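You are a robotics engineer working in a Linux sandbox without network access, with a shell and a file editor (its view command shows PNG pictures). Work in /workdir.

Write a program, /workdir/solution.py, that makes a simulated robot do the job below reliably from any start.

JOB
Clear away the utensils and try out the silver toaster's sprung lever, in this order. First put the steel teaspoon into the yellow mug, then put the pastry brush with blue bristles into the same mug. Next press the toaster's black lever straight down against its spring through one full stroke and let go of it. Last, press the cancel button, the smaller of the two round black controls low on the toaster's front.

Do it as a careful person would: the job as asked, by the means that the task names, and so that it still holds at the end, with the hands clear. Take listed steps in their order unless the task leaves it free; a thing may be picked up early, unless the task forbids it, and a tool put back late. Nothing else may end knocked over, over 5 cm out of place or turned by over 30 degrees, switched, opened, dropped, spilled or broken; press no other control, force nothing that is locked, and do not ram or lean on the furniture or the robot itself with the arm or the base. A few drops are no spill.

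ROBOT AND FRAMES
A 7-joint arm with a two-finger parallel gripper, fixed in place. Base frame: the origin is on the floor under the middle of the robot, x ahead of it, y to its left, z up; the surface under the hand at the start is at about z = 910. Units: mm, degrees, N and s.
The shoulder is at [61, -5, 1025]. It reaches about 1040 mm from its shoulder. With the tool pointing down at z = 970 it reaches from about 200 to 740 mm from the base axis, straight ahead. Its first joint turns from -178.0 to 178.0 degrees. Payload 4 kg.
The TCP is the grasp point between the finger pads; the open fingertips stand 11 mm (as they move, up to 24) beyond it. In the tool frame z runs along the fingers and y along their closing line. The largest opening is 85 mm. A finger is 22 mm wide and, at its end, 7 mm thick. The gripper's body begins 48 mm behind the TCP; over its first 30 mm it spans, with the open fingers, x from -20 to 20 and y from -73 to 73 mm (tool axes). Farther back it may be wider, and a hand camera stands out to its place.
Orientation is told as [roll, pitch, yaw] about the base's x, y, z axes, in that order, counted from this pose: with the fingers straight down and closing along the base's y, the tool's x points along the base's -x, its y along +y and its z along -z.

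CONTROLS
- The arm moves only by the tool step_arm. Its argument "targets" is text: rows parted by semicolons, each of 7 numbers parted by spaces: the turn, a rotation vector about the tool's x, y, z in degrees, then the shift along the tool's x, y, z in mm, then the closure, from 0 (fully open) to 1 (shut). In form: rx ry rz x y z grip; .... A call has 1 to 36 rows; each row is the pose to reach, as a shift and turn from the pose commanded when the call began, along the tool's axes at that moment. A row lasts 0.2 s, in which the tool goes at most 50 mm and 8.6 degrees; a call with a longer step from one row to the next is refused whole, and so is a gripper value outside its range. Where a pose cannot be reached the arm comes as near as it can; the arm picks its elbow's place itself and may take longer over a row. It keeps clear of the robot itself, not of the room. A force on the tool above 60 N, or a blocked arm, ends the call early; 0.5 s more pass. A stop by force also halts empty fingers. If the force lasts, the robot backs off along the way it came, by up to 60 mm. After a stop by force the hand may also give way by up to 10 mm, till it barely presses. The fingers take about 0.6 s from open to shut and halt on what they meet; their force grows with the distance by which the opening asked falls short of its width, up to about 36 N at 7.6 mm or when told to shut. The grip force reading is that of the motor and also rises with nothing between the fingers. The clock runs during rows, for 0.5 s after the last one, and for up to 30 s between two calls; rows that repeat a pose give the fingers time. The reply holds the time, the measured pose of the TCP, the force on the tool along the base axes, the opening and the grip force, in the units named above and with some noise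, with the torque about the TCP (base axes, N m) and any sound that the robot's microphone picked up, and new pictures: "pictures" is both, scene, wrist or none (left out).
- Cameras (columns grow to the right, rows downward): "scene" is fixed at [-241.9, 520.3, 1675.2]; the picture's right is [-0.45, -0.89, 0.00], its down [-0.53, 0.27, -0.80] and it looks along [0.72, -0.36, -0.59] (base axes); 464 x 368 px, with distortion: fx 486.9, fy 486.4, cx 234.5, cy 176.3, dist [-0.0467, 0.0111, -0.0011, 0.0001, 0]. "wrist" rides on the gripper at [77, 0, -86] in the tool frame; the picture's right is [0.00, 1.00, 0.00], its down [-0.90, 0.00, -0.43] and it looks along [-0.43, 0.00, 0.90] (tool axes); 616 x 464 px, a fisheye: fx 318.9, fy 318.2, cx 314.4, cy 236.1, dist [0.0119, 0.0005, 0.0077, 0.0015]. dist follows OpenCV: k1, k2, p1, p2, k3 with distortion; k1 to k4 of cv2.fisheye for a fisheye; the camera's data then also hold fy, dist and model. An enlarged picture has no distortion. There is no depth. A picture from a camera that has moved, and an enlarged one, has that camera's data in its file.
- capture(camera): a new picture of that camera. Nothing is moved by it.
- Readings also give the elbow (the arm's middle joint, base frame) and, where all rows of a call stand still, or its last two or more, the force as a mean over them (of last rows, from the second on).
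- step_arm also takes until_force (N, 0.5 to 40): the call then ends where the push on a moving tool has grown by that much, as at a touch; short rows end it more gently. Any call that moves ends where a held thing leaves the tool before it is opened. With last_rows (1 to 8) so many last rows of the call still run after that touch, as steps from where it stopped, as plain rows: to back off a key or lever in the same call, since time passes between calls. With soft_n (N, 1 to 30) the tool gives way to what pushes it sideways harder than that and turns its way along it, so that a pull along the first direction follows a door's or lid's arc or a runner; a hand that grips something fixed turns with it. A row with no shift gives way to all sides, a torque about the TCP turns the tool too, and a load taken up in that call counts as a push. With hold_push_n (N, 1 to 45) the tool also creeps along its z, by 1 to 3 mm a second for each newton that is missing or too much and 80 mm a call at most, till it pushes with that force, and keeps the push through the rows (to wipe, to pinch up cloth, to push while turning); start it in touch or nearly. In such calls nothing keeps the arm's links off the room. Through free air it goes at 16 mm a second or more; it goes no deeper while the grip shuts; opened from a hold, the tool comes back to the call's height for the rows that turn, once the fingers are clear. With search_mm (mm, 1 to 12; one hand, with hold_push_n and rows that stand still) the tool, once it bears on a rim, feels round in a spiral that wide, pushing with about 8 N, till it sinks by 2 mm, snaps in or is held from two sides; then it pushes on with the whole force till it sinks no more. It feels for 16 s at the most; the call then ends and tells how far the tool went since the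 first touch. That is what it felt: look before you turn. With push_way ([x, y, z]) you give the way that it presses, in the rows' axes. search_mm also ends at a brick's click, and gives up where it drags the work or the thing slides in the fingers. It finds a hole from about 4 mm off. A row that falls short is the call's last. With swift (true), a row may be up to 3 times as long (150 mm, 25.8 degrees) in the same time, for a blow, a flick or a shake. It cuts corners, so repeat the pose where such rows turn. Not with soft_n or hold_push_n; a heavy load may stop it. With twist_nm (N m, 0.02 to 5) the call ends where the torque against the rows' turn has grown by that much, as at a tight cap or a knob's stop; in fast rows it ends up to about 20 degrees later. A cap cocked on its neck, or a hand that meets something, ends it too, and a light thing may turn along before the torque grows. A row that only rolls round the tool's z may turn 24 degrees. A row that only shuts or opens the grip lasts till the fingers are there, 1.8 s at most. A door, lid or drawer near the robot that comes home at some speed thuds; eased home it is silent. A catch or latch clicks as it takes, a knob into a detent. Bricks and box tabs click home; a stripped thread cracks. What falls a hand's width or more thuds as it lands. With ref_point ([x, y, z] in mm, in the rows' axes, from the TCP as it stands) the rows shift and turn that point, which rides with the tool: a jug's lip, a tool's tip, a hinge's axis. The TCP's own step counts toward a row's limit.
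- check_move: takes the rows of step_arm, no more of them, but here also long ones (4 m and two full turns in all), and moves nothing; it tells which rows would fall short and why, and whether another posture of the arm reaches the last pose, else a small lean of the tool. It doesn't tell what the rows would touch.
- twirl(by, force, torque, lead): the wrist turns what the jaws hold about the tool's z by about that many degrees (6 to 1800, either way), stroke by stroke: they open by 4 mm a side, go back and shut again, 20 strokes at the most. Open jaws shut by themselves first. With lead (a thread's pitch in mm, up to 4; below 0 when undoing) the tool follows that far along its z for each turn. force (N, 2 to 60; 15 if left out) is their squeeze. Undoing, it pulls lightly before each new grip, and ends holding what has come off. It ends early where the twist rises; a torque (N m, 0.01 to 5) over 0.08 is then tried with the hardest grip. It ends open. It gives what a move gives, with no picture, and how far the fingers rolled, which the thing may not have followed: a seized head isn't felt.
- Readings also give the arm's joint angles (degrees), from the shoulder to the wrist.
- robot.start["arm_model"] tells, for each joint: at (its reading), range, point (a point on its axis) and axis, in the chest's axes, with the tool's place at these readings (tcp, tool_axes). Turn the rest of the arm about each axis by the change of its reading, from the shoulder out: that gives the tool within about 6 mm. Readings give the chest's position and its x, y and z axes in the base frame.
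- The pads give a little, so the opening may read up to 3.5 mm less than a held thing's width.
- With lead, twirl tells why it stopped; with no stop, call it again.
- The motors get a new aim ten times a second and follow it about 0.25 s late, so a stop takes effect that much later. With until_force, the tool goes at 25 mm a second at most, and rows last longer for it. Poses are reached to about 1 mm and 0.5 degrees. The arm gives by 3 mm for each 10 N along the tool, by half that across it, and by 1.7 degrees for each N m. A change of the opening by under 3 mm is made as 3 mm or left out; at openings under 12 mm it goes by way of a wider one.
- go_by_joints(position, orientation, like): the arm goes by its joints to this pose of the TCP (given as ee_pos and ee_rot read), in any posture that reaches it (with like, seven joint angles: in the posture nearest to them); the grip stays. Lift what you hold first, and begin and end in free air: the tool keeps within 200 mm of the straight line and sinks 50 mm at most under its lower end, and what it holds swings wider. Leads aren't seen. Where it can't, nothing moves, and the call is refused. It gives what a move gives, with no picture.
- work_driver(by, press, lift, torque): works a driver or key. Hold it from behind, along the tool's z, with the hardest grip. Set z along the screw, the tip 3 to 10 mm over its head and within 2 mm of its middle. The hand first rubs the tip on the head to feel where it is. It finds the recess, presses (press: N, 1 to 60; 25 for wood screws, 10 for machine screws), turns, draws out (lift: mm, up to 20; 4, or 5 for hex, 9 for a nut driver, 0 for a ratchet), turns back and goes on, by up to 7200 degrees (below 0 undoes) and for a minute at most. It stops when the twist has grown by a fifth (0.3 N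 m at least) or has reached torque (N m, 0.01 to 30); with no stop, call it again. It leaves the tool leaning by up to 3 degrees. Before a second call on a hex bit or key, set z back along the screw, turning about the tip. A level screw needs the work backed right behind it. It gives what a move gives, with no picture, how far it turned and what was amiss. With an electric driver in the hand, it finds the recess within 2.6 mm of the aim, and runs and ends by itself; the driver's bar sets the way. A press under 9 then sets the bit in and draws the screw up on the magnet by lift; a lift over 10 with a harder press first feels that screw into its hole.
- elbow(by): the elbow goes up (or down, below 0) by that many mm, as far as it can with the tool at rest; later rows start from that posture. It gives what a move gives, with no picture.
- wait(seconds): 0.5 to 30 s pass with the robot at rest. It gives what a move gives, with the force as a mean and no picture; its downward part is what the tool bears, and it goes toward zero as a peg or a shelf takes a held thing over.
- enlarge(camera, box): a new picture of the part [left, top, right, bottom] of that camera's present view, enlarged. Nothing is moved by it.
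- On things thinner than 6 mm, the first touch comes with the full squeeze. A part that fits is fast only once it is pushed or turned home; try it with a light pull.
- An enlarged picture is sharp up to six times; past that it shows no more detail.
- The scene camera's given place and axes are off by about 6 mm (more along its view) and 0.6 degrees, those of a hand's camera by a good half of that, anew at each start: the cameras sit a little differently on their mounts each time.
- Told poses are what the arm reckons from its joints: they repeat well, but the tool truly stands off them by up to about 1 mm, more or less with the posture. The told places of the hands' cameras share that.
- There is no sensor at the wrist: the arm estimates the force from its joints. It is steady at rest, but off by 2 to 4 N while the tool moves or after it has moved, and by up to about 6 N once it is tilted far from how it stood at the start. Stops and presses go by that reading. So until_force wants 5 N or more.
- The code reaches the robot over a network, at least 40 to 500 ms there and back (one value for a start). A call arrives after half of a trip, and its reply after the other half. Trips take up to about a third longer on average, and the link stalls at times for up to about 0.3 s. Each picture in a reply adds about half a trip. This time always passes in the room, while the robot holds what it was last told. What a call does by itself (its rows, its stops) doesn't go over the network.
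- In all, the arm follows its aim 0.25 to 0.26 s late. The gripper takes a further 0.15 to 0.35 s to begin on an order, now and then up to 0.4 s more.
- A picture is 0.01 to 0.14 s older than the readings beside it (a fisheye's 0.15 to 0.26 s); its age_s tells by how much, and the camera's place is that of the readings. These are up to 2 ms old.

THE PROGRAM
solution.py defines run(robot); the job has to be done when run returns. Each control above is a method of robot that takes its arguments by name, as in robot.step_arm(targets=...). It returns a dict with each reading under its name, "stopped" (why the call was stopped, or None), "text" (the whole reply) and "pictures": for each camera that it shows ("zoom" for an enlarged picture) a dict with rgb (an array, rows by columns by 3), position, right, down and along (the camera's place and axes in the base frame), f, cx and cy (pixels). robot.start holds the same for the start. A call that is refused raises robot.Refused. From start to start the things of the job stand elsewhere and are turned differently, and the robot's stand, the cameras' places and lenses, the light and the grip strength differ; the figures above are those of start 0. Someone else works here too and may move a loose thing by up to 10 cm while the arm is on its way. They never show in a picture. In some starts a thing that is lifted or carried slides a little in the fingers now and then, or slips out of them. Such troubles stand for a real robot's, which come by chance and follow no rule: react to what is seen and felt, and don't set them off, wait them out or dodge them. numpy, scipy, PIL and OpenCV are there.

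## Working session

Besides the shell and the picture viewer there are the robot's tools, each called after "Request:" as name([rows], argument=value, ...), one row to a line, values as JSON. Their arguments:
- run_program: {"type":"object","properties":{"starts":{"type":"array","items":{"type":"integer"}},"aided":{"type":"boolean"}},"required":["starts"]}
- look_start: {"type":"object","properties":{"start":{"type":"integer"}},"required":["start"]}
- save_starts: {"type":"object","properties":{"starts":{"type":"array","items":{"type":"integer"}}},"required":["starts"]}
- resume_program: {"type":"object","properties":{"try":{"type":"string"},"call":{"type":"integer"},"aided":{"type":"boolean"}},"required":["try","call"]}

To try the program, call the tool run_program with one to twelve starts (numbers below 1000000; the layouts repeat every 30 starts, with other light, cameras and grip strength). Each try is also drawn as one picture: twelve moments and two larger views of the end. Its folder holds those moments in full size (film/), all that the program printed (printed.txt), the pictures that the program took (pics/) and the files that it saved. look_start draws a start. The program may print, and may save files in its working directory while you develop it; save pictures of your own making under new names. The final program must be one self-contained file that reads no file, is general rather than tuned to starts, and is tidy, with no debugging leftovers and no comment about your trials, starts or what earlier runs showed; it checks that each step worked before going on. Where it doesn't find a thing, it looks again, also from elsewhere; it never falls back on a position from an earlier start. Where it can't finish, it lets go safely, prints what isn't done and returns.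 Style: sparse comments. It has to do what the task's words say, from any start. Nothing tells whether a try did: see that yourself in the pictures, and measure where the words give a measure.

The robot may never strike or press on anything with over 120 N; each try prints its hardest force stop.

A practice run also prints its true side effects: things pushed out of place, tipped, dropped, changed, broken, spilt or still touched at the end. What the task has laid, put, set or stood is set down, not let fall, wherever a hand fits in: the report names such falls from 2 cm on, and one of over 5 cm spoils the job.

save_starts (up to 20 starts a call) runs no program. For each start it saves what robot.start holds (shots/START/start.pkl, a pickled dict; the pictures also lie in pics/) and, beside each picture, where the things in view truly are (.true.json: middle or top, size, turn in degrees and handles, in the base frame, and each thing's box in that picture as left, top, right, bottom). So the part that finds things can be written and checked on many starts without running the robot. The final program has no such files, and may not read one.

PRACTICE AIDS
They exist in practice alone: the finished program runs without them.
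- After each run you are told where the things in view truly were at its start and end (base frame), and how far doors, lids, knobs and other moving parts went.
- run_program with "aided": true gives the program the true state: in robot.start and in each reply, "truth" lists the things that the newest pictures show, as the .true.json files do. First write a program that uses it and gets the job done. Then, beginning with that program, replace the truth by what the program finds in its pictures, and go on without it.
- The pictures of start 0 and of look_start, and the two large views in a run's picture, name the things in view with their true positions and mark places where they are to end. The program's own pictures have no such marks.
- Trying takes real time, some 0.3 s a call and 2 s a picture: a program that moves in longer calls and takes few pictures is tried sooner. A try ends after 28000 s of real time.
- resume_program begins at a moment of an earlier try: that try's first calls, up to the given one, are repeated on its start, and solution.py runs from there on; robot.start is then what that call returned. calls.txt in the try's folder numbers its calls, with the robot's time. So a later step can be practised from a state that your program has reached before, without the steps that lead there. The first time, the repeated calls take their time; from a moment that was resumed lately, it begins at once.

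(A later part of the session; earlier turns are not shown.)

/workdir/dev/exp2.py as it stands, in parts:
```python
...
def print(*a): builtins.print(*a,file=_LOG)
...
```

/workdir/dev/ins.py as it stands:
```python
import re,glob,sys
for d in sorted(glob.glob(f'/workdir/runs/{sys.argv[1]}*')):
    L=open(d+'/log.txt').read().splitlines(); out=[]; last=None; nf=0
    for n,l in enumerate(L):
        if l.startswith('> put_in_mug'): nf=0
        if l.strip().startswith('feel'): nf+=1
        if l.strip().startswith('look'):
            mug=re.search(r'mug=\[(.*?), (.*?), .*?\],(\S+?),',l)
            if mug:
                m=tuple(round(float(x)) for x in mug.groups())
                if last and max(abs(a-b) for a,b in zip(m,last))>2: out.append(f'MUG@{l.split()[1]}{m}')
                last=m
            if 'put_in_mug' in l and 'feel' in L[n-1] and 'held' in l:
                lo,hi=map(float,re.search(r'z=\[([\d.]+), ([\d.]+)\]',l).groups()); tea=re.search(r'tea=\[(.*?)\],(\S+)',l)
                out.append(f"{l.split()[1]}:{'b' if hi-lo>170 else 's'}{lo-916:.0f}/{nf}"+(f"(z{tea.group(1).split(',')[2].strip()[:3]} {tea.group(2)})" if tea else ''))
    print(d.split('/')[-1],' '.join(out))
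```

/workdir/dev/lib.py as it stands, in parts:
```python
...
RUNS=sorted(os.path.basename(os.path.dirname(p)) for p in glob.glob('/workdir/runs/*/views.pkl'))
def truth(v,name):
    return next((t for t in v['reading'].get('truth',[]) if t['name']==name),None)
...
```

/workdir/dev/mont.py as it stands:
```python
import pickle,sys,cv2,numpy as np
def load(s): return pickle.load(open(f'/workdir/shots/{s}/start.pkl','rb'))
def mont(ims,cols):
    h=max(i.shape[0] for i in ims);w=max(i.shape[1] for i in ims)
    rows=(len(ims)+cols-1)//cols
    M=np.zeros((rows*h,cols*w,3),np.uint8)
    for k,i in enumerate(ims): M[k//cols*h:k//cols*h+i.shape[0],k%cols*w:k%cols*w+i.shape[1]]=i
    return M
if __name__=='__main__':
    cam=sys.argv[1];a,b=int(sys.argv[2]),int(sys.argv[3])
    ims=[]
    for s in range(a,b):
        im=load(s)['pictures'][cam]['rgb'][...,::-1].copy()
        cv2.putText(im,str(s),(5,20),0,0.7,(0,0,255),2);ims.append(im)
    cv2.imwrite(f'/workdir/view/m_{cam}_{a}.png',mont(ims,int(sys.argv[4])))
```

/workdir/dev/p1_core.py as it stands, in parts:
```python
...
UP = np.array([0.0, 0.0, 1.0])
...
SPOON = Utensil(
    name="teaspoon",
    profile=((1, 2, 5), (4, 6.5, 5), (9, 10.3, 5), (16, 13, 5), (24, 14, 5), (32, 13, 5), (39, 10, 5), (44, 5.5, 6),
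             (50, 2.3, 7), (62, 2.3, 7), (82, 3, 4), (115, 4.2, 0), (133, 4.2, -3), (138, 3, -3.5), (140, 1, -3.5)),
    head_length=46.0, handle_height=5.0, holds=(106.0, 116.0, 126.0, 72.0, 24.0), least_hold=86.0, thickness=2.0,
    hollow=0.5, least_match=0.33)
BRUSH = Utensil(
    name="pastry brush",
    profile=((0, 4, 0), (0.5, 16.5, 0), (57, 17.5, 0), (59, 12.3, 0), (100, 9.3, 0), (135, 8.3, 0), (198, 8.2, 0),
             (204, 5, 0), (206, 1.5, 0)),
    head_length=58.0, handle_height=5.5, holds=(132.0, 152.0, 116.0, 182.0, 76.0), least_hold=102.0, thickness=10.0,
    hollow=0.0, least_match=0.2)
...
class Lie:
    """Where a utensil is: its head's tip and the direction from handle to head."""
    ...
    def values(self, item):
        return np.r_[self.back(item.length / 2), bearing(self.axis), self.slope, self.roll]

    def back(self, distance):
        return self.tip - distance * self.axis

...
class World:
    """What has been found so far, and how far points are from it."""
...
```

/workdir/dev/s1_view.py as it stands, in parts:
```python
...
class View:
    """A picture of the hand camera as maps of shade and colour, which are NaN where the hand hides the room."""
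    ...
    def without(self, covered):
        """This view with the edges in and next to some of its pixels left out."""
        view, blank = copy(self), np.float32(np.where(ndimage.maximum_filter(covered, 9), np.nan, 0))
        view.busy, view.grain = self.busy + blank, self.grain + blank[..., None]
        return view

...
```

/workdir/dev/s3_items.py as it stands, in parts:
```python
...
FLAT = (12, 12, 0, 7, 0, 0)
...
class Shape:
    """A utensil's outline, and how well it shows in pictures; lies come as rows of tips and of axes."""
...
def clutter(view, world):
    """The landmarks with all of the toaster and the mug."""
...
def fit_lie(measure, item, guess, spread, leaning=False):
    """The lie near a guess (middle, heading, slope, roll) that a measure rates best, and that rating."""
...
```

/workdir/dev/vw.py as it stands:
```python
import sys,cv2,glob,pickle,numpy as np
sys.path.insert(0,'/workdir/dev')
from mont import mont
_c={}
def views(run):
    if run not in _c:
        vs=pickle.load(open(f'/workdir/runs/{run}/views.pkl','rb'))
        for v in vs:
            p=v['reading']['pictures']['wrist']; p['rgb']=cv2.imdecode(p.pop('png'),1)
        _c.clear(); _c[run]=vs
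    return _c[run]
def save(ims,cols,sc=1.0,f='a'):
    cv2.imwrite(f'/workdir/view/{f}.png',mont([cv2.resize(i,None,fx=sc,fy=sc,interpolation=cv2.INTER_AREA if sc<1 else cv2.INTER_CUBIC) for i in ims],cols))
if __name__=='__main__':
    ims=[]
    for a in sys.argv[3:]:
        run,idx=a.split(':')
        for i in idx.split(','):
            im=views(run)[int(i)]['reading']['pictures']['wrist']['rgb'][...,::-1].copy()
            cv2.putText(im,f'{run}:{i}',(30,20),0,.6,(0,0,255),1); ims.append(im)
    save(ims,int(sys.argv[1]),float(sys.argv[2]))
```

Request:
run_program(starts=[70,71,72,73,74,75,76,77,78,79,80,81], aided=true)

```text
start 70: the program ran to its end; ended at 352 s after 145 calls; force stops 0; side effects: none; picture: runs/027_start70/film.png
truly, at the start (base frame, mm): teaspoon middle [430.0, 281.0, 917.0], turned 9.0 degrees; mug middle [338.0, -216.0, 957.0], turned -52.0 degrees; pastry brush middle [620.0, 250.0, 1105.0], turned 0.0 degrees; toaster lever middle [621.0, 250.0, 1036.0], slid to -0.0 (shut 0.0, open 76.0); toaster cancel button middle [515.0, 280.0, 948.0], slid to -0.0 (shut 0.0, open 2.0); toaster browning dial middle [512.0, 220.0, 948.0], turned to 100.0 degrees (shut 0.0, open 250.0); toaster middle [652.0, 250.0, 1005.0], turned -90.0 degrees; kettle lid middle [658.0, -236.0, 1125.0], turned to -0.0 degrees (shut 0.0, open 82.0)
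truly, at the end (base frame, mm): mug middle [338.0, -216.0, 957.0], turned -52.0 degrees; pastry brush middle [332.0, -227.0, 1011.0], turned 92.0 degrees; toaster lever middle [621.0, 250.0, 1036.0], slid to -0.0 (shut 0.0, open 76.0); toaster cancel button middle [515.0, 280.0, 948.0], slid to -0.0 (shut 0.0, open 2.0); toaster browning dial middle [512.0, 220.0, 948.0], turned to 100.0 degrees (shut 0.0, open 250.0); toaster middle [652.0, 250.0, 1005.0], turned -90.0 degrees
truly, parts that move: toaster lever slides from 0 (shut) to 76 (open) mm: -0 at the start, -0 to 75.6 on the way, -0 at the end; toaster cancel button slides from 0 (shut) to 2 (open) mm: -0 at the start, -0 to 1.7 on the way, -0 at the end; toaster browning dial turns from 0 (shut) to 250 (open) degrees: 100 at the start, 100 to 100 on the way, 100 at the end; kettle lid turns from 0 (shut) to 82 (open) degrees: -0 at the start, -0 to -0 on the way, -0 at the end; kettle switch turns from 0 (shut) to 14 (open) degrees: 0 at the start, 0 to 0 on the way, 0 at the end

start 71: the program ran to its end; ended at 264 s after 108 calls; force stops 0; side effects: none; picture: runs/027_start71/film.png
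truly, at the start (base frame, mm): teaspoon middle [609.0, 565.0, 917.0], turned -9.0 degrees; mug middle [507.0, -49.0, 957.0], turned -75.0 degrees; pastry brush middle [620.0, 250.0, 1105.0], turned 0.0 degrees; toaster lever middle [621.0, 250.0, 1036.0], slid to -0.0 (shut 0.0, open 76.0); toaster browning dial middle [512.0, 220.0, 948.0], turned to 100.0 degrees (shut 0.0, open 250.0); toaster middle [652.0, 250.0, 1005.0], turned -90.0 degrees
truly, at the end (base frame, mm): mug middle [507.0, -49.0, 957.0], turned -75.0 degrees; pastry brush middle [510.0, -56.0, 1011.0], turned 110.0 degrees; toaster lever middle [621.0, 250.0, 1036.0], slid to -0.0 (shut 0.0, open 76.0); toaster cancel button middle [515.0, 280.0, 948.0], slid to -0.0 (shut 0.0, open 2.0); toaster browning dial middle [512.0, 220.0, 948.0], turned to 100.0 degrees (shut 0.0, open 250.0); toaster middle [652.0, 250.0, 1005.0], turned -90.0 degrees
truly, parts that move: toaster lever slides from 0 (shut) to 76 (open) mm: -0 at the start, -0 to 75.7 on the way, -0 at the end; toaster browning dial turns from 0 (shut) to 250 (open) degrees: 100 at the start, 100 to 100 on the way, 100 at the end; kettle lid turns from 0 (shut) to 82 (open) degrees: -0 at the start, -0 to -0 on the way, -0 at the end; kettle switch turns from 0 (shut) to 14 (open) degrees: 0 at the start, 0 to 0 on the way, 0 at the end; toaster cancel button slides from 0 (shut) to 2 (open) mm: -0 at the start, -0 to 1.7 on the way, -0 at the end

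start 72: the program ran to its end; ended at 350 s after 139 calls; force stops 0; side effects: none; picture: runs/027_start72/film.png
truly, at the start (base frame, mm): teaspoon middle [430.0, 408.0, 917.0], turned -101.0 degrees; mug middle [498.0, -39.0, 957.0], turned 172.0 degrees; pastry brush middle [570.0, 200.0, 1105.0], turned 0.0 degrees; toaster lever middle [571.0, 200.0, 1036.0], slid to -0.0 (shut 0.0, open 76.0); toaster browning dial middle [462.0, 170.0, 948.0], turned to 100.0 degrees (shut 0.0, open 250.0); toaster middle [602.0, 200.0, 1005.0], turned -90.0 degrees
truly, at the end (base frame, mm): teaspoon middle [530.0, -25.0, 981.0], turned -139.0 degrees; mug middle [498.0, -39.0, 957.0], turned 172.0 degrees; pastry brush middle [529.0, -18.0, 1010.0], turned -125.0 degrees; toaster lever middle [571.0, 200.0, 1036.0], slid to -0.0 (shut 0.0, open 76.0); toaster cancel button middle [465.0, 230.0, 948.0], slid to -0.0 (shut 0.0, open 2.0); toaster browning dial middle [462.0, 170.0, 948.0], turned to 100.0 degrees (shut 0.0, open 250.0); toaster middle [602.0, 200.0, 1005.0], turned -90.0 degrees
truly, parts that move: toaster lever slides from 0 (shut) to 76 (open) mm: -0 at the start, -0 to 75.7 on the way, -0 at the end; toaster browning dial turns from 0 (shut) to 250 (open) degrees: 100 at the start, 100 to 100 on the way, 100 at the end; kettle lid turns from 0 (shut) to 82 (open) degrees: -0 at the start, -0 to -0 on the way, -0 at the end; kettle switch turns from 0 (shut) to 14 (open) degrees: 0 at the start, 0 to 0 on the way, 0 at the end; toaster cancel button slides from 0 (shut) to 2 (open) mm: -0 at the start, -0 to 1.9 on the way, -0 at the end

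start 73: the program ran to its end; ended at 278 s after 114 calls; force stops 0; side effects: none; picture: runs/027_start73/film.png
truly, at the start (base frame, mm): teaspoon middle [277.0, 401.0, 917.0], turned -67.0 degrees; mug middle [347.0, 114.0, 957.0], turned -152.0 degrees; pastry brush middle [520.0, 300.0, 1105.0], turned 0.0 degrees; toaster lever middle [521.0, 300.0, 1036.0], slid to -0.0 (shut 0.0, open 76.0); toaster cancel button middle [415.0, 330.0, 948.0], slid to -0.0 (shut 0.0, open 2.0); kettle lid middle [558.0, -186.0, 1125.0], turned to -0.0 degrees (shut 0.0, open 82.0); kettle middle [562.0, -213.0, 1024.0], turned -80.0 degrees; toaster browning dial middle [412.0, 270.0, 948.0], turned to 100.0 degrees (shut 0.0, open 250.0); kettle switch middle [471.0, -254.0, 948.0], turned to 0.0 degrees (shut 0.0, open 14.0); toaster middle [552.0, 300.0, 1005.0], turned -90.0 degrees; kettle base middle [557.0, -182.0, 921.0], turned -80.0 degrees; toaster plug middle [788.0, 120.0, 1080.0], turned -90.0 degrees
truly, at the end (base frame, mm): mug middle [347.0, 114.0, 957.0], turned -152.0 degrees; pastry brush middle [374.0, 151.0, 1009.0], turned -105.0 degrees; toaster lever middle [521.0, 300.0, 1036.0], slid to -0.0 (shut 0.0, open 76.0); toaster middle [552.0, 300.0, 1005.0], turned -90.0 degrees; toaster browning dial middle [412.0, 270.0, 948.0], turned to 100.0 degrees (shut 0.0, open 250.0)
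truly, parts that move: toaster lever slides from 0 (shut) to 76 (open) mm: -0 at the start, -0 to 75.6 on the way, -0 at the end; toaster cancel button slides from 0 (shut) to 2 (open) mm: -0 at the start, -0 to 1.9 on the way, -0 at the end; kettle lid turns from 0 (shut) to 82 (open) degrees: -0 at the start, -0 to -0 on the way, -0 at the end; toaster browning dial turns from 0 (shut) to 250 (open) degrees: 100 at the start, 100 to 100 on the way, 100 at the end; kettle switch turns from 0 (shut) to 14 (open) degrees: 0 at the start, 0 to 0 on the way, 0 at the end; egg box lid turns from 0 (shut) to 150 (open) degrees: -0 at the start, -0 to -0 on the way, -0 at the end

start 74: the program ran to its end; ended at 347 s after 121 calls; force stops 0; side effects: none; picture: runs/027_start74/film.png
truly, at the start (base frame, mm): teaspoon middle [381.0, 355.0, 917.0], turned -154.0 degrees; mug middle [392.0, -249.0, 957.0], turned 29.0 degrees; pastry brush middle [620.0, 250.0, 1105.0], turned 0.0 degrees; toaster lever middle [621.0, 250.0, 1036.0], slid to -0.0 (shut 0.0, open 76.0); toaster browning dial middle [512.0, 220.0, 948.0], turned to 100.0 degrees (shut 0.0, open 250.0); toaster middle [652.0, 250.0, 1005.0], turned -90.0 degrees
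truly, at the end (base frame, mm): mug middle [392.0, -249.0, 957.0], turned 29.0 degrees; pastry brush middle [620.0, 250.0, 1105.0], turned 0.0 degrees; toaster lever middle [621.0, 250.0, 1036.0], slid to -0.0 (shut 0.0, open 76.0); kettle lid middle [658.0, -236.0, 1125.0], turned to -0.0 degrees (shut 0.0, open 82.0); kettle switch middle [571.0, -304.0, 948.0], turned to 0.0 degrees (shut 0.0, open 14.0); kettle middle [662.0, -263.0, 1024.0], turned -80.0 degrees
truly, parts that move: toaster lever slides from 0 (shut) to 76 (open) mm: -0 at the start, -0 to -0 on the way, -0 at the end; toaster browning dial turns from 0 (shut) to 250 (open) degrees: 100 at the start, 100 to 100 on the way, 100 at the end; kettle lid turns from 0 (shut) to 82 (open) degrees: -0 at the start, -0 to -0 on the way, -0 at the end; kettle switch turns from 0 (shut) to 14 (open) degrees: 0 at the start, 0 to 0 on the way, 0 at the end; toaster cancel button slides from 0 (shut) to 2 (open) mm: -0 at the start, -0 to -0 on the way, -0 at the end
Not done: put the teaspoon into the mug; put the pastry brush into the mug; press the toaster's lever; press the cancel button (the teaspoon was not found).

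start 75: the program ran to its end; ended at 279 s after 116 calls; force stops 0; side effects: none; picture: runs/027_start75/film.png
truly, at the start (base frame, mm): teaspoon middle [315.0, 538.0, 917.0], turned -24.0 degrees; mug middle [554.0, -2.0, 957.0], turned 66.0 degrees; pastry brush middle [520.0, 250.0, 1105.0], turned 0.0 degrees; toaster lever middle [521.0, 250.0, 1036.0], slid to -0.0 (shut 0.0, open 76.0); toaster cancel button middle [415.0, 280.0, 948.0], slid to -0.0 (shut 0.0, open 2.0); kettle lid middle [558.0, -236.0, 1125.0], turned to -0.0 degrees (shut 0.0, open 82.0); kettle middle [562.0, -263.0, 1024.0], turned -80.0 degrees; kettle switch middle [471.0, -304.0, 948.0], turned to 0.0 degrees (shut 0.0, open 14.0); toaster browning dial middle [412.0, 220.0, 948.0], turned to 100.0 degrees (shut 0.0, open 250.0); kettle base middle [557.0, -232.0, 921.0], turned -80.0 degrees; toaster middle [552.0, 250.0, 1005.0], turned -90.0 degrees
truly, at the end (base frame, mm): mug middle [554.0, -2.0, 957.0], turned 67.0 degrees; pastry brush middle [567.0, -36.0, 1009.0], turned 139.0 degrees; toaster lever middle [521.0, 250.0, 1036.0], slid to -0.0 (shut 0.0, open 76.0); toaster cancel button middle [415.0, 280.0, 948.0], slid to -0.0 (shut 0.0, open 2.0); toaster browning dial middle [412.0, 220.0, 948.0], turned to 100.0 degrees (shut 0.0, open 250.0); toaster middle [552.0, 250.0, 1005.0], turned -90.0 degrees
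truly, parts that move: toaster lever slides from 0 (shut) to 76 (open) mm: -0 at the start, -0 to 75.7 on the way, -0 at the end; toaster cancel button slides from 0 (shut) to 2 (open) mm: -0 at the start, -0 to 2 on the way, -0 at the end; kettle lid turns from 0 (shut) to 82 (open) degrees: -0 at the start, -0 to -0 on the way, -0 at the end; kettle switch turns from 0 (shut) to 14 (open) degrees: 0 at the start, 0 to 0 on the way, 0 at the end; toaster browning dial turns from 0 (shut) to 250 (open) degrees: 100 at the start, 100 to 100 on the way, 100 at the end

start 76: the program ran to its end; ended at 295 s after 136 calls; force stops 0; side effects: none; picture: runs/027_start76/film.png
truly, at the start (base frame, mm): teaspoon middle [560.0, 374.0, 917.0], turned -113.0 degrees; mug middle [618.0, -16.0, 957.0], turned -60.0 degrees; pastry brush middle [570.0, 200.0, 1105.0], turned 0.0 degrees; toaster lever middle [571.0, 200.0, 1036.0], slid to -0.0 (shut 0.0, open 76.0); toaster cancel button middle [465.0, 230.0, 948.0], slid to -0.0 (shut 0.0, open 2.0); toaster browning dial middle [462.0, 170.0, 948.0], turned to 100.0 degrees (shut 0.0, open 250.0); toaster middle [602.0, 200.0, 1005.0], turned -90.0 degrees; kettle lid middle [608.0, -286.0, 1125.0], turned to -0.0 degrees (shut 0.0, open 82.0)
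truly, at the end (base frame, mm): mug middle [618.0, -16.0, 957.0], turned -60.0 degrees; pastry brush middle [630.0, 14.0, 1011.0], turned -141.0 degrees; toaster lever middle [571.0, 200.0, 1036.0], slid to -0.0 (shut 0.0, open 76.0); toaster cancel button middle [465.0, 230.0, 948.0], slid to -0.0 (shut 0.0, open 2.0); toaster browning dial middle [462.0, 170.0, 948.0], turned to 100.0 degrees (shut 0.0, open 250.0); toaster middle [602.0, 200.0, 1005.0], turned -90.0 degrees
truly, parts that move: toaster lever slides from 0 (shut) to 76 (open) mm: -0 at the start, -0 to 75.6 on the way, -0 at the end; toaster cancel button slides from 0 (shut) to 2 (open) mm: -0 at the start, -0 to 1.9 on the way, -0 at the end; toaster browning dial turns from 0 (shut) to 250 (open) degrees: 100 at the start, 100 to 100 on the way, 100 at the end; kettle lid turns from 0 (shut) to 82 (open) degrees: -0 at the start, -0 to -0 on the way, -0 at the end; kettle switch turns from 0 (shut) to 14 (open) degrees: 0 at the start, 0 to 0 on the way, 0 at the end

start 77: the program ran to its end; ended at 272 s after 117 calls; force stops 0; side effects: none; picture: runs/027_start77/film.png
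truly, at the start (base frame, mm): teaspoon middle [568.0, 467.0, 917.0], turned 122.0 degrees; mug middle [427.0, 203.0, 957.0], turned 27.0 degrees; pastry brush middle [620.0, 250.0, 1105.0], turned 0.0 degrees; toaster lever middle [621.0, 250.0, 1036.0], slid to -0.0 (shut 0.0, open 76.0)
truly, at the end (base frame, mm): teaspoon middle [416.0, 214.0, 977.0], turned -143.0 degrees; mug middle [427.0, 203.0, 957.0], turned 27.0 degrees; pastry brush middle [412.0, 226.0, 1007.0], turned -93.0 degrees; toaster lever middle [621.0, 250.0, 1036.0], slid to -0.0 (shut 0.0, open 76.0); toaster cancel button middle [515.0, 280.0, 948.0], slid to -0.0 (shut 0.0, open 2.0); toaster browning dial middle [512.0, 220.0, 948.0], turned to 100.0 degrees (shut 0.0, open 250.0); toaster middle [652.0, 250.0, 1005.0], turned -90.0 degrees
truly, parts that move: toaster lever slides from 0 (shut) to 76 (open) mm: -0 at the start, -0 to 75.7 on the way, -0 at the end; toaster browning dial turns from 0 (shut) to 250 (open) degrees: 100 at the start, 100 to 100 on the way, 100 at the end; toaster cancel button slides from 0 (shut) to 2 (open) mm: -0 at the start, -0 to 2 on the way, -0 at the end; kettle lid turns from 0 (shut) to 82 (open) degrees: -0 at the start, -0 to -0 on the way, -0 at the end; kettle switch turns from 0 (shut) to 14 (open) degrees: 0 at the start, 0 to 0 on the way, 0 at the end

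start 78: the program ran to its end; ended at 252 s after 107 calls; force stops 0; side effects: none; picture: runs/027_start78/film.png
truly, at the start (base frame, mm): teaspoon middle [271.0, 264.0, 917.0], turned -74.0 degrees; mug middle [288.0, -241.0, 957.0], turned -2.0 degrees; pastry brush middle [570.0, 200.0, 1105.0], turned 0.0 degrees; toaster lever middle [571.0, 200.0, 1036.0], slid to -0.0 (shut 0.0, open 76.0); toaster cancel button middle [465.0, 230.0, 948.0], slid to -0.0 (shut 0.0, open 2.0); toaster browning dial middle [462.0, 170.0, 948.0], turned to 100.0 degrees (shut 0.0, open 250.0); kettle lid middle [608.0, -286.0, 1125.0], turned to -0.0 degrees (shut 0.0, open 82.0); toaster middle [602.0, 200.0, 1005.0], turned -90.0 degrees; kettle middle [612.0, -313.0, 1024.0], turned -80.0 degrees
truly, at the end (base frame, mm): mug middle [288.0, -241.0, 957.0], turned -2.0 degrees; pastry brush middle [261.0, -265.0, 1010.0], turned 69.0 degrees; toaster lever middle [571.0, 200.0, 1036.0], slid to -0.0 (shut 0.0, open 76.0); toaster cancel button middle [465.0, 230.0, 948.0], slid to -0.0 (shut 0.0, open 2.0); toaster browning dial middle [462.0, 170.0, 948.0], turned to 100.0 degrees (shut 0.0, open 250.0); toaster middle [602.0, 200.0, 1005.0], turned -90.0 degrees
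truly, parts that move: toaster lever slides from 0 (shut) to 76 (open) mm: -0 at the start, -0 to 75.6 on the way, -0 at the end; toaster cancel button slides from 0 (shut) to 2 (open) mm: -0 at the start, -0 to 2 on the way, -0 at the end; toaster browning dial turns from 0 (shut) to 250 (open) degrees: 100 at the start, 100 to 100 on the way, 100 at the end; kettle lid turns from 0 (shut) to 82 (open) degrees: -0 at the start, -0 to -0 on the way, -0 at the end; kettle switch turns from 0 (shut) to 14 (open) degrees: 0 at the start, 0 to 0 on the way, 0 at the end

start 79: the program ran to its end; ended at 239 s after 108 calls; force stops 0; side effects: none; picture: runs/027_start79/film.png
truly, at the start (base frame, mm): teaspoon middle [253.0, 356.0, 917.0], turned 77.0 degrees; mug middle [278.0, -260.0, 957.0], turned 76.0 degrees; pastry brush middle [520.0, 200.0, 1105.0], turned 0.0 degrees; toaster lever middle [521.0, 200.0, 1036.0], slid to -0.0 (shut 0.0, open 76.0); toaster cancel button middle [415.0, 230.0, 948.0], slid to -0.0 (shut 0.0, open 2.0); toaster browning dial middle [412.0, 170.0, 948.0], turned to 100.0 degrees (shut 0.0, open 250.0); toaster middle [552.0, 200.0, 1005.0], turned -90.0 degrees
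truly, at the end (base frame, mm): teaspoon middle [263.0, -291.0, 979.0], turned 57.0 degrees; mug middle [278.0, -260.0, 957.0], turned 76.0 degrees; pastry brush middle [266.0, -294.0, 1014.0], turned 66.0 degrees; toaster lever middle [521.0, 200.0, 1036.0], slid to -0.0 (shut 0.0, open 76.0); toaster cancel button middle [415.0, 230.0, 948.0], slid to -0.0 (shut 0.0, open 2.0); toaster browning dial middle [412.0, 170.0, 948.0], turned to 100.0 degrees (shut 0.0, open 250.0); toaster middle [552.0, 200.0, 1005.0], turned -90.0 degrees
truly, parts that move: toaster lever slides from 0 (shut) to 76 (open) mm: -0 at the start, -0 to 75.6 on the way, -0 at the end; toaster cancel button slides from 0 (shut) to 2 (open) mm: -0 at the start, -0 to 2 on the way, -0 at the end; toaster browning dial turns from 0 (shut) to 250 (open) degrees: 100 at the start, 100 to 100 on the way, 100 at the end; kettle lid turns from 0 (shut) to 82 (open) degrees: -0 at the start, -0 to -0 on the way, -0 at the end; kettle switch turns from 0 (shut) to 14 (open) degrees: 0 at the start, 0 to 0 on the way, 0 at the end

start 80: the program ran to its end; ended at 295 s after 117 calls; force stops 0; side effects: none; picture: runs/027_start80/film.png
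truly, at the start (base frame, mm): teaspoon middle [311.0, 157.0, 917.0], turned 88.0 degrees; mug middle [436.0, -224.0, 957.0], turned 179.0 degrees; pastry brush middle [620.0, 250.0, 1105.0], turned 0.0 degrees; toaster lever middle [621.0, 250.0, 1036.0], slid to -0.0 (shut 0.0, open 76.0); toaster cancel button middle [515.0, 280.0, 948.0], slid to -0.0 (shut 0.0, open 2.0); toaster browning dial middle [512.0, 220.0, 948.0], turned to 100.0 degrees (shut 0.0, open 250.0); toaster middle [652.0, 250.0, 1005.0], turned -90.0 degrees
truly, at the end (base frame, mm): teaspoon middle [466.0, -203.0, 982.0], turned -95.0 degrees; mug middle [436.0, -224.0, 957.0], turned 179.0 degrees; pastry brush middle [480.0, -207.0, 1007.0], turned -147.0 degrees; toaster lever middle [621.0, 250.0, 1036.0], slid to -0.0 (shut 0.0, open 76.0); toaster cancel button middle [515.0, 280.0, 948.0], slid to -0.0 (shut 0.0, open 2.0); toaster browning dial middle [512.0, 220.0, 948.0], turned to 100.0 degrees (shut 0.0, open 250.0); toaster middle [652.0, 250.0, 1005.0], turned -90.0 degrees
truly, parts that move: toaster lever slides from 0 (shut) to 76 (open) mm: -0 at the start, -0 to 75.6 on the way, -0 at the end; toaster cancel button slides from 0 (shut) to 2 (open) mm: -0 at the start, -0 to 1.6 on the way, -0 at the end; toaster browning dial turns from 0 (shut) to 250 (open) degrees: 100 at the start, 100 to 100 on the way, 100 at the end; kettle lid turns from 0 (shut) to 82 (open) degrees: -0 at the start, -0 to -0 on the way, -0 at the end; kettle switch turns from 0 (shut) to 14 (open) degrees: 0 at the start, 0 to 0 on the way, 0 at the end

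start 81: the program ran to its end; ended at 287 s after 108 calls; force stops 0; side effects: none; picture: runs/027_start81/film.png
truly, at the start (base frame, mm): teaspoon middle [559.0, 59.0, 917.0], turned -39.0 degrees; mug middle [392.0, -92.0, 957.0], turned -142.0 degrees; pastry brush middle [615.0, -262.0, 1105.0], turned -45.0 degrees; toaster lever middle [616.0, -262.0, 1036.0], slid to -0.0 (shut 0.0, open 76.0); toaster cancel button middle [562.0, -166.0, 948.0], slid to -0.0 (shut 0.0, open 2.0); toaster browning dial middle [517.0, -206.0, 948.0], turned to 100.0 degrees (shut 0.0, open 250.0); toaster middle [638.0, -284.0, 1005.0], turned -135.0 degrees
truly, at the end (base frame, mm): mug middle [392.0, -92.0, 957.0], turned -141.0 degrees; pastry brush middle [425.0, -61.0, 1010.0], turned -131.0 degrees; toaster lever middle [616.0, -262.0, 1036.0], slid to -0.0 (shut 0.0, open 76.0); toaster browning dial middle [517.0, -206.0, 948.0], turned to 100.0 degrees (shut 0.0, open 250.0); toaster middle [638.0, -284.0, 1005.0], turned -135.0 degrees; toaster plug middle [677.0, -578.0, 1080.0], turned -135.0 degrees; toaster cord middle [689.0, -511.0, 943.0]
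truly, parts that move: toaster lever slides from 0 (shut) to 76 (open) mm: -0 at the start, -0 to 75.6 on the way, -0 at the end; toaster cancel button slides from 0 (shut) to 2 (open) mm: -0 at the start, -0 to 2 on the way, -0 at the end; toaster browning dial turns from 0 (shut) to 250 (open) degrees: 100 at the start, 100 to 100 on the way, 100 at the end; kettle lid turns from 0 (shut) to 82 (open) degrees: -0 at the start, -0 to -0 on the way, -0 at the end; kettle switch turns from 0 (shut) to 14 (open) degrees: 0 at the start, 0 to 0 on the way, 0 at the end
```

```bash
cd /workdir; python dev/sm.py 027; python dev/ins.py 027
```

```text
027_start70 cpu6  S l.62 l.58  PICK h106t25 l.71 l.72 w=8.4 !held_thing_left_the_tool  REC  SRCH [11:F55]  PICK h106t25 l.72 l.71 w=8.4 !held_thing_left_the_tool  REC  SRCH [15:F51]  PICK h106t25 l.62 l.76 w=8.4 h.62  MUG h.60 m.65 h.60  SRCH [23:S50U45L32]  PICK:b h132t25 l.70 l.59 w=16.4 h.61  MUG h.59 m.68 h.49  SRCH [31:S32U16L10]  LEV w=0.0 t2.67 t4.99 t2.89  CAN t2.68  W 
027_start71 cpu7  S l.56 l.53  PICK h106t33o-7 l.60 l.58 w=8.3 h.43  MUG h.68 m.75 h.43  SRCH [15:F34S47U44L30]  PICK:b h132t25 l.64 l.56 w=16.3 h.62  MUG h.58 m.67 h.51  SRCH [23:S40U16L20]  LEV w=0.0 t2.77 t5.04 t2.87  CAN t2.72  W 
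027_start72 cpu6  S l.57 l.62  PICK h106t9 l.60 lX.26  SRCH [11:F48S1U2L2]  PICK h106t-25 l.49 l.50 w=8.4 h.50  SET  PICK h106t25 l.51 l.65 w=8.4 h.53  MUG h.61 m.82 h.54  SRCH [22:S45U25L13]  PICK:b h132t25 l.67 l.63 w=16.3 h.60  MUG h.63 m.78 h.63  SRCH [30:S36U16L9]  LEV w=0.0 t2.83 t5.19 t2.96  CAN t2.79  W 
027_start73 cpu6  S l.64 l.56  PICK h106t25 l.72 l.55  PICK h106t25 l.56 l.59 w=8.5 h.64  MUG h.58 m.83 h.65  SRCH [17:S41U38L10]  PICK:b h132t25 l.63 l.55 w=16.3 h.56  MUG h.62 m.78 h.59  SRCH [25:S32U15L10]  LEV w=0.0 t2.74 t5.03 t2.91  CAN t2.78  W 
027_start74 cpu10  S l.59 l.56  PICK h106t9 l.57 lX.13  SRCH [11:F64]  PICK h106t-36 l.50 l.47 w=8.1 !held_thing_left_the_tool  REC  SRCH [15:F52]  PICK h106t-36 lX.41  SRCH [18:F54] [19:F56L57] [20:F59S0U3L59]  PICK h106t-36 lX.41  SRCH [23:F25] [24:F57L57] [25:F59S0U2L24] [26:F61S0U2L61] [27:F61S0U2L8] [28:F60S0U2L8] [29:F58S8U8L21] [30:S8U8L21] [31:S9U8L19] [32:S9U10L19] [33:S6U9L8] [34:S6U8L8] !e_teaspoon_was_not_found  W Not done: put the teaspoon into the mug; put the pastry brush into the mug; press the toaster's lever; press the cancel button (the teaspoon was not found).
027_start75 cpu6  S l.56 l.55  PICK h106t25 l.62 l.49  PICK h106t9 l.57 l.59 w=8.4 h.48  MUG h.61 m.87 h.60  SRCH [17:S42U37L19]  PICK:b h132t25 l.66 l.55 w=16.5 h.57  MUG h.60 m.52 h.59  SRCH [25:S34U14L9]  LEV w=0.0 t2.61 t4.83 t2.75  CAN t2.62  W 
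027_start76 cpu6  S l.55 l.57  PICK h106t17F l.67 l.72 w=8.0 h.18  SET  PICK h106t25 l.66 l.75 w=8.3 h.64  MUG h.61 m.83 h.53  SRCH [18:F34S42U40L14]  PICK:b h132t25 l.72  PICK:b h132t25 l.75 l.64 w=16.8 h.61  MUG h.63 m.51 h.59  SRCH [27:S36U16L8]  LEV w=0.0 t2.71 t4.94 t2.80  CAN t2.75  W 
027_start77 cpu6  S l.58 l.58  PICK  UNWIND h106t17o7 l.64 l.72 w=8.3 h.50  MUG h.68 m.92 h.60  SRCH [15:F46S39U39L4]  PICK:b h132t25 l.63 l.55 w=16.3 h.63  MUG h.63 m.79 h.62  SRCH [23:S39U16L15]  LEV w=0.0 t2.33 t4.72 t2.73  CAN t2.68  W 
027_start78 cpu7  S l.59 l.65  PICK h106t17 l.66 l.75 w=8.5 h.68  MUG h.68 m.89 h.53  SRCH [15:S32U29L16] [16:S36U32L34]  PICK:b h132t25 l.69 l.58 w=16.3 h.61  MUG h.56 m.84 h.52  SRCH [24:S35U15L19]  LEV w=0.0 t2.82 t5.17 t2.96  CAN t2.79  W 
027_start79 cpu6  S l.67 l.59  PICK h106t17 l.61 l.76 w=8.4 h.59  MUG h.60 m.62 h.55  SRCH [15:S49U45L26]  PICK:b h132t25 l.63 l.56 w=16.4 h.58  MUG h.55 m.62 h.53  SRCH [23:S40U20L24]  LEV w=0.0 t2.69 t4.91 t2.81  CAN t2.69  W 
027_start80 cpu7  S l.66 l.59  PICK h106t25 l.68 l.65  PICK h106t25 l.67 l.72 w=2.9 h.56  MUG h.62 m.84 h.53  SRCH [17:S34U40L8] [18:S50U43L55]  PICK:b h132t25 l.65 l.60 w=16.5 h.61  MUG h.60 m.79 h.62  SRCH [26:S27U13L9]  LEV w=0.0 t2.70 t4.88 t2.89  CAN t2.71  W 
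027_start81 cpu7  S l.64 l.68  PICK h106t25 l.72 l.71 w=8.4 h.61  MUG h.65 m.87 h.70  SRCH [15:S39U32L11]  PICK:b h132t25 l.63 l.57 w=16.5 h.61  MUG h.60 m.82 h.61  SRCH [23:S32U17L8]  LEV w=0.0 t2.78 t5.19 t2.81  CAN t2.74  W 
027_start70 21:s-1/3 29:b1/3(z979 77.0,65)
027_start71 13:s-3/3 21:b1/3(z980 109.0,65)
027_start72 20:s-2/3 28:b1/3(z980 -143.0,67)
027_start73 15:s-4/3 23:b1/4(z981 -64.0,92)
027_start74 
027_start75 15:s-2/3 23:b1/3(z980 140.0,65)
027_start76 16:s-1/3 25:b1/3(z980 -133.0,66)
027_start77 13:s-5/3 21:b1/3(z976 -139.0,124)
027_start78 13:s-3/3 22:b1/3(z980 72.0,65)
027_start79 13:s-2/3 21:b4/3(z978 57.0,63)
027_start80 15:s-3/3 24:b1/3(z983 -110.0,105)
027_start81 13:s-1/3 21:b1/3(z981 -138.0,67)
```

```bash
cd /workdir; grep -E "^  look (1[1-9]|2[01]) |find_lying|anyhow|Grip" runs/027_start74/log.txt | cut -c1-140 | sed -n 6,30p; grep -E "hyp|anyhow" runs/027_start77/log.txt | head -4; python dev/vw.py 3 0.8 027_start74:12,13,15,16 027_start77:14,15
```

```text
  look 11 views_around t=93.3 w=32.5 tea=[461.0, 357.0, 917.0],-153.0,13 mug=[392.0, -249.0, 957.0],29.0,0 pas=[620.0, 250.0, 1105.0],0.0,0
  find_lying teaspoon -> Lie([397.2, 322.8, 915.0] yaw -152.4 z -0.00) q=0.59 [1.7s]
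  find_anyhow teaspoon -> (0.64, Lie([394.9, 323.2, 917.6] yaw -153.1 z -0.01)) q=0.64 [1.9s]
  reach  -> Plan(5.8 Grip(h106 t-36 o0)) t=104.1 [480.4, 366.0, 1030.2] [207, -37, 0] F=[3, 3, 0] w=32.5 q=[48, 15, 0, 105, 27, 28, 138]   [
  look 12 confirm t=105.3 w=32.5 tea=[461.0, 357.0, 917.0],-153.0,13 mug=[392.0, -249.0, 957.0],29.0,0 pas=[620.0, 250.0, 1105.0],0.0,0
  find_lying teaspoon -> Lie([401.7, 326.5, 917.6] yaw -152.3 z -0.01) q=0.50 [0.3s]
  look 13 confirm t=108.6 w=32.5 tea=[461.0, 357.0, 917.0],-153.0,13 mug=[392.0, -249.0, 957.0],29.0,0 pas=[620.0, 250.0, 1105.0],0.0,0
  find_lying teaspoon -> Lie([398.8, 323.5, 917.6] yaw -151.1 z -0.01) q=0.47 [0.3s]
  look 14 views_around t=135.2 w=16.0 tea=[461.0, 364.0, 917.0],-153.0,18 mug=[392.0, -249.0, 957.0],29.0,0 pas=[620.0, 250.0, 1105.0],0.0,0
  look 15 views_around t=139.7 w=16.0 tea=[461.0, 364.0, 917.0],-153.0,18 mug=[392.0, -249.0, 957.0],29.0,0 pas=[620.0, 250.0, 1105.0],0.0,0
  find_lying teaspoon -> Lie([397.4, 333.4, 915.0] yaw -154.0 z 0.00) q=0.58 [1.6s]
  find_anyhow teaspoon -> (0.52, Lie([398.4, 331.8, 918.4] yaw -152.9 z 0.04)) q=0.52 [1.8s]
  reach  -> Plan(5.6 Grip(h106 t-36 o0)) t=152.7 [485.2, 376.4, 1025.4] [207, -34, 0] F=[0, 1, -2] w=32.8 q=[38, 18, -13, 100, 28, 34, 139] 
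  look 16 confirm t=153.9 w=32.8 tea=[461.0, 364.0, 917.0],-153.0,18 mug=[392.0, -249.0, 957.0],29.0,0 pas=[620.0, 250.0, 1105.0],0.0,0
  find_lying teaspoon -> None q=0.41 [0.4s]
  look 17 views_around t=165.4 w=32.8 tea=[461.0, 364.0, 917.0],-153.0,18 mug=[392.0, -249.0, 957.0],29.0,0 pas=[620.0, 250.0, 1105.0],0.0,0
  look 18 views_around t=170.0 w=32.8 tea=[461.0, 364.0, 917.0],-153.0,18 mug=[392.0, -249.0, 957.0],29.0,0 pas=[620.0, 250.0, 1105.0],0.0,0
  find_lying teaspoon -> Lie([397.6, 333.2, 915.0] yaw -155.3 z 0.00) q=0.61 [1.6s]
  find_anyhow teaspoon -> (0.39, Lie([397.5, 331.3, 920.0] yaw -153.5 z 0.04)) q=0.54 [1.8s]
  look 19 views_around t=177.1 w=32.8 tea=[461.0, 364.0, 917.0],-153.0,18 mug=[392.0, -249.0, 957.0],29.0,0 pas=[620.0, 250.0, 1105.0],0.0,0
  find_lying teaspoon -> Lie([394.7, 332.2, 915.0] yaw -155.2 z 0.00) q=0.58 [1.6s]
  find_anyhow teaspoon -> (0.41, Lie([397.8, 331.3, 918.8] yaw -154.0 z 0.05)) q=0.57 [4.2s]
  look 20 views_around t=185.9 w=32.8 tea=[461.0, 364.0, 917.0],-153.0,18 mug=[392.0, -249.0, 957.0],29.0,0 pas=[620.0, 250.0, 1105.0],0.0,0
  find_lying teaspoon -> Lie([397.0, 332.0, 915.0] yaw -153.7 z -0.00) q=0.63 [1.6s]
  find_anyhow teaspoon -> (0.44, Lie([397.4, 331.1, 919.7] yaw -153.9 z 0.05)) q=0.59 [9.0s]
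   hyp F 0.46 Lie([523.6, 581.0, 914.0] yaw -9.9 z 0.04)
   hyp S 0.39 Lie([396.2, 171.7, 916.0] yaw -109.3 z -0.88)
   hyp U 0.39 Lie([423.4, 240.6, 1039.6] yaw 80.1 z 0.88)
   hyp L 0.04 Lie([283.3, 148.9, 1022.7] yaw -158.9 z 0.26)
```

View /workdir/view/a.png

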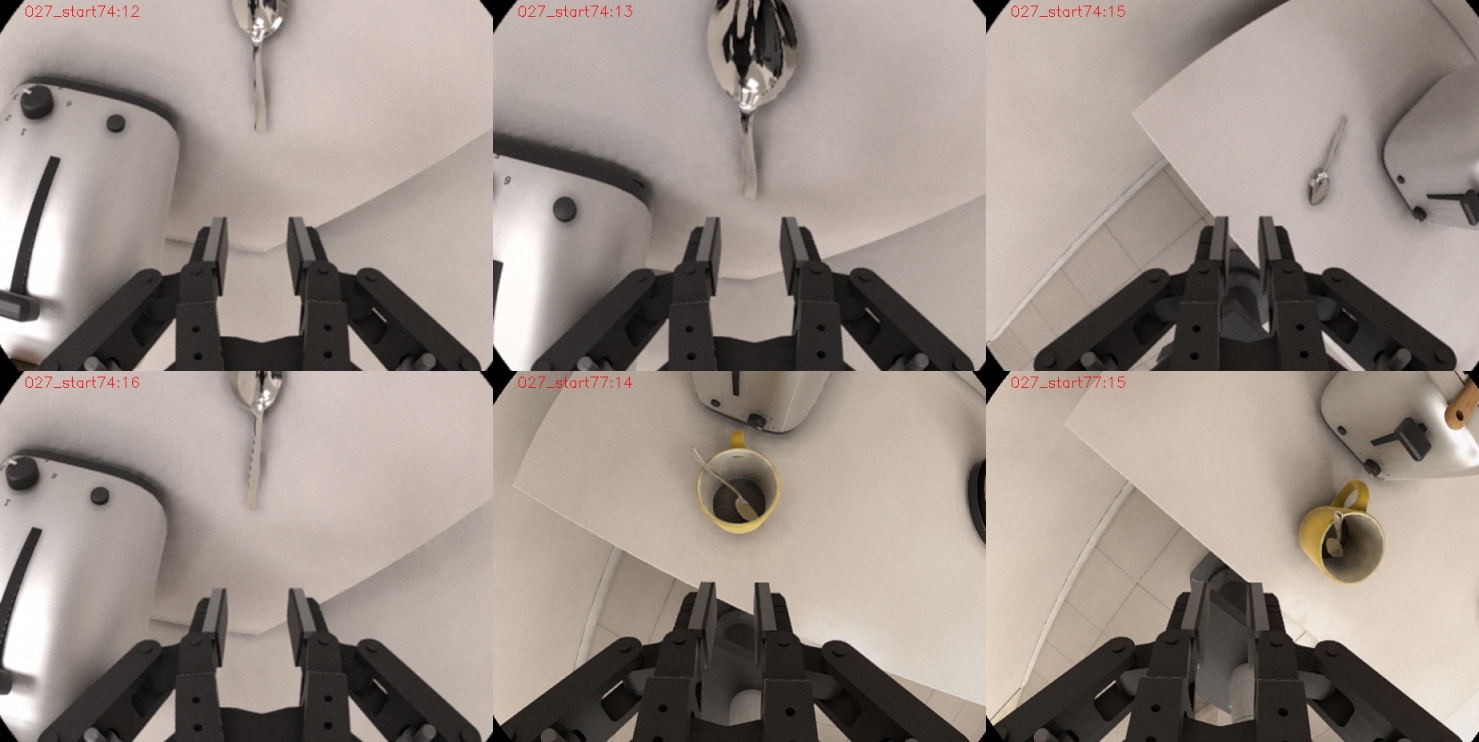

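```bash
cd /workdir/dev; cat > t21.py <<'E'
from lib import *
import re
def world_of(v):
    w=World(); w.__dict__.update(v['world']); N={SPOON.name:SPOON,BRUSH.name:BRUSH}
    w.lying={N[k]:Lie(*x) for k,x in w.lying.items()}; w.in_mug={N[k]:Lie(*x) for k,x in w.in_mug.items()}; return w
R={}; rng=np.random.default_rng(0)
for run in RUNS:
    if not re.match('02[3-7]',run): continue
    for i,v in enumerate(run_views(run)):
        if v['tag'][-1]!='confirm': continue
        w=world_of(v); item=SPOON if SPOON in w.lying else BRUSH; t=truth(v,item.name)
        if t is None or item not in w.lying or abs(w.lying[item].slope)>6: continue
        e=w.lying[item]; V=View(v['reading'],v['mount'])
        if item is SPOON: V=V.without(clutter(V,w))
        m=partial(Shape(item).visible_likeness,V,w); off=np.linalg.norm((e.back(item.length/2)-t['centre'])[:2])
        q=fit_lie(m,item,e.values(item),FLAT)[0]; R.setdefault((item.name,'there' if off<12 else 'moved' if off>28 else 'near'),[]).append(q)
        if off<12:
            g=e.values(item); g[:3]+=rng.choice([-1,1])*rng.uniform(40,70)*np.cross(UP,e.axis)
            R.setdefault((item.name,'beside'),[]).append(fit_lie(m,item,g,FLAT)[0])
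np.set_printoptions(precision=2)
for k,x in sorted(R.items()): x=np.sort(x); print(k,len(x),'low',x[:6],'median',np.median(x).round(2),'high',x[-6:])
E
timeout 570 python t21.py
```

```text
('pastry brush', 'beside') 136 low [0. 0. 0. 0. 0. 0.] median 0.0 high [0.07 0.07 0.08 0.09 0.1  0.11]
('pastry brush', 'moved') 2 low [0.46 0.47] median 0.46 high [0.46 0.47]
('pastry brush', 'near') 1 low [0.47] median 0.47 high [0.47]
('pastry brush', 'there') 136 low [0.31 0.35 0.4  0.43 0.45 0.63] median 0.75 high [0.89 0.89 0.89 0.9  0.91 0.93]
('teaspoon', 'beside') 165 low [0.   0.   0.   0.   0.01 0.01] median 0.02 high [0.26 0.28 0.29 0.29 0.3  0.31]
('teaspoon', 'moved') 16 low [-0.01  0.01  0.05  0.05  0.05  0.06] median 0.07 high [0.08 0.36 0.37 0.38 0.4  0.45]
('teaspoon', 'near') 1 low [0.14] median 0.14 high [0.14]
('teaspoon', 'there') 165 low [0.41 0.42 0.43 0.44 0.45 0.49] median 0.73 high [0.84 0.84 0.84 0.84 0.86 0.86]
```

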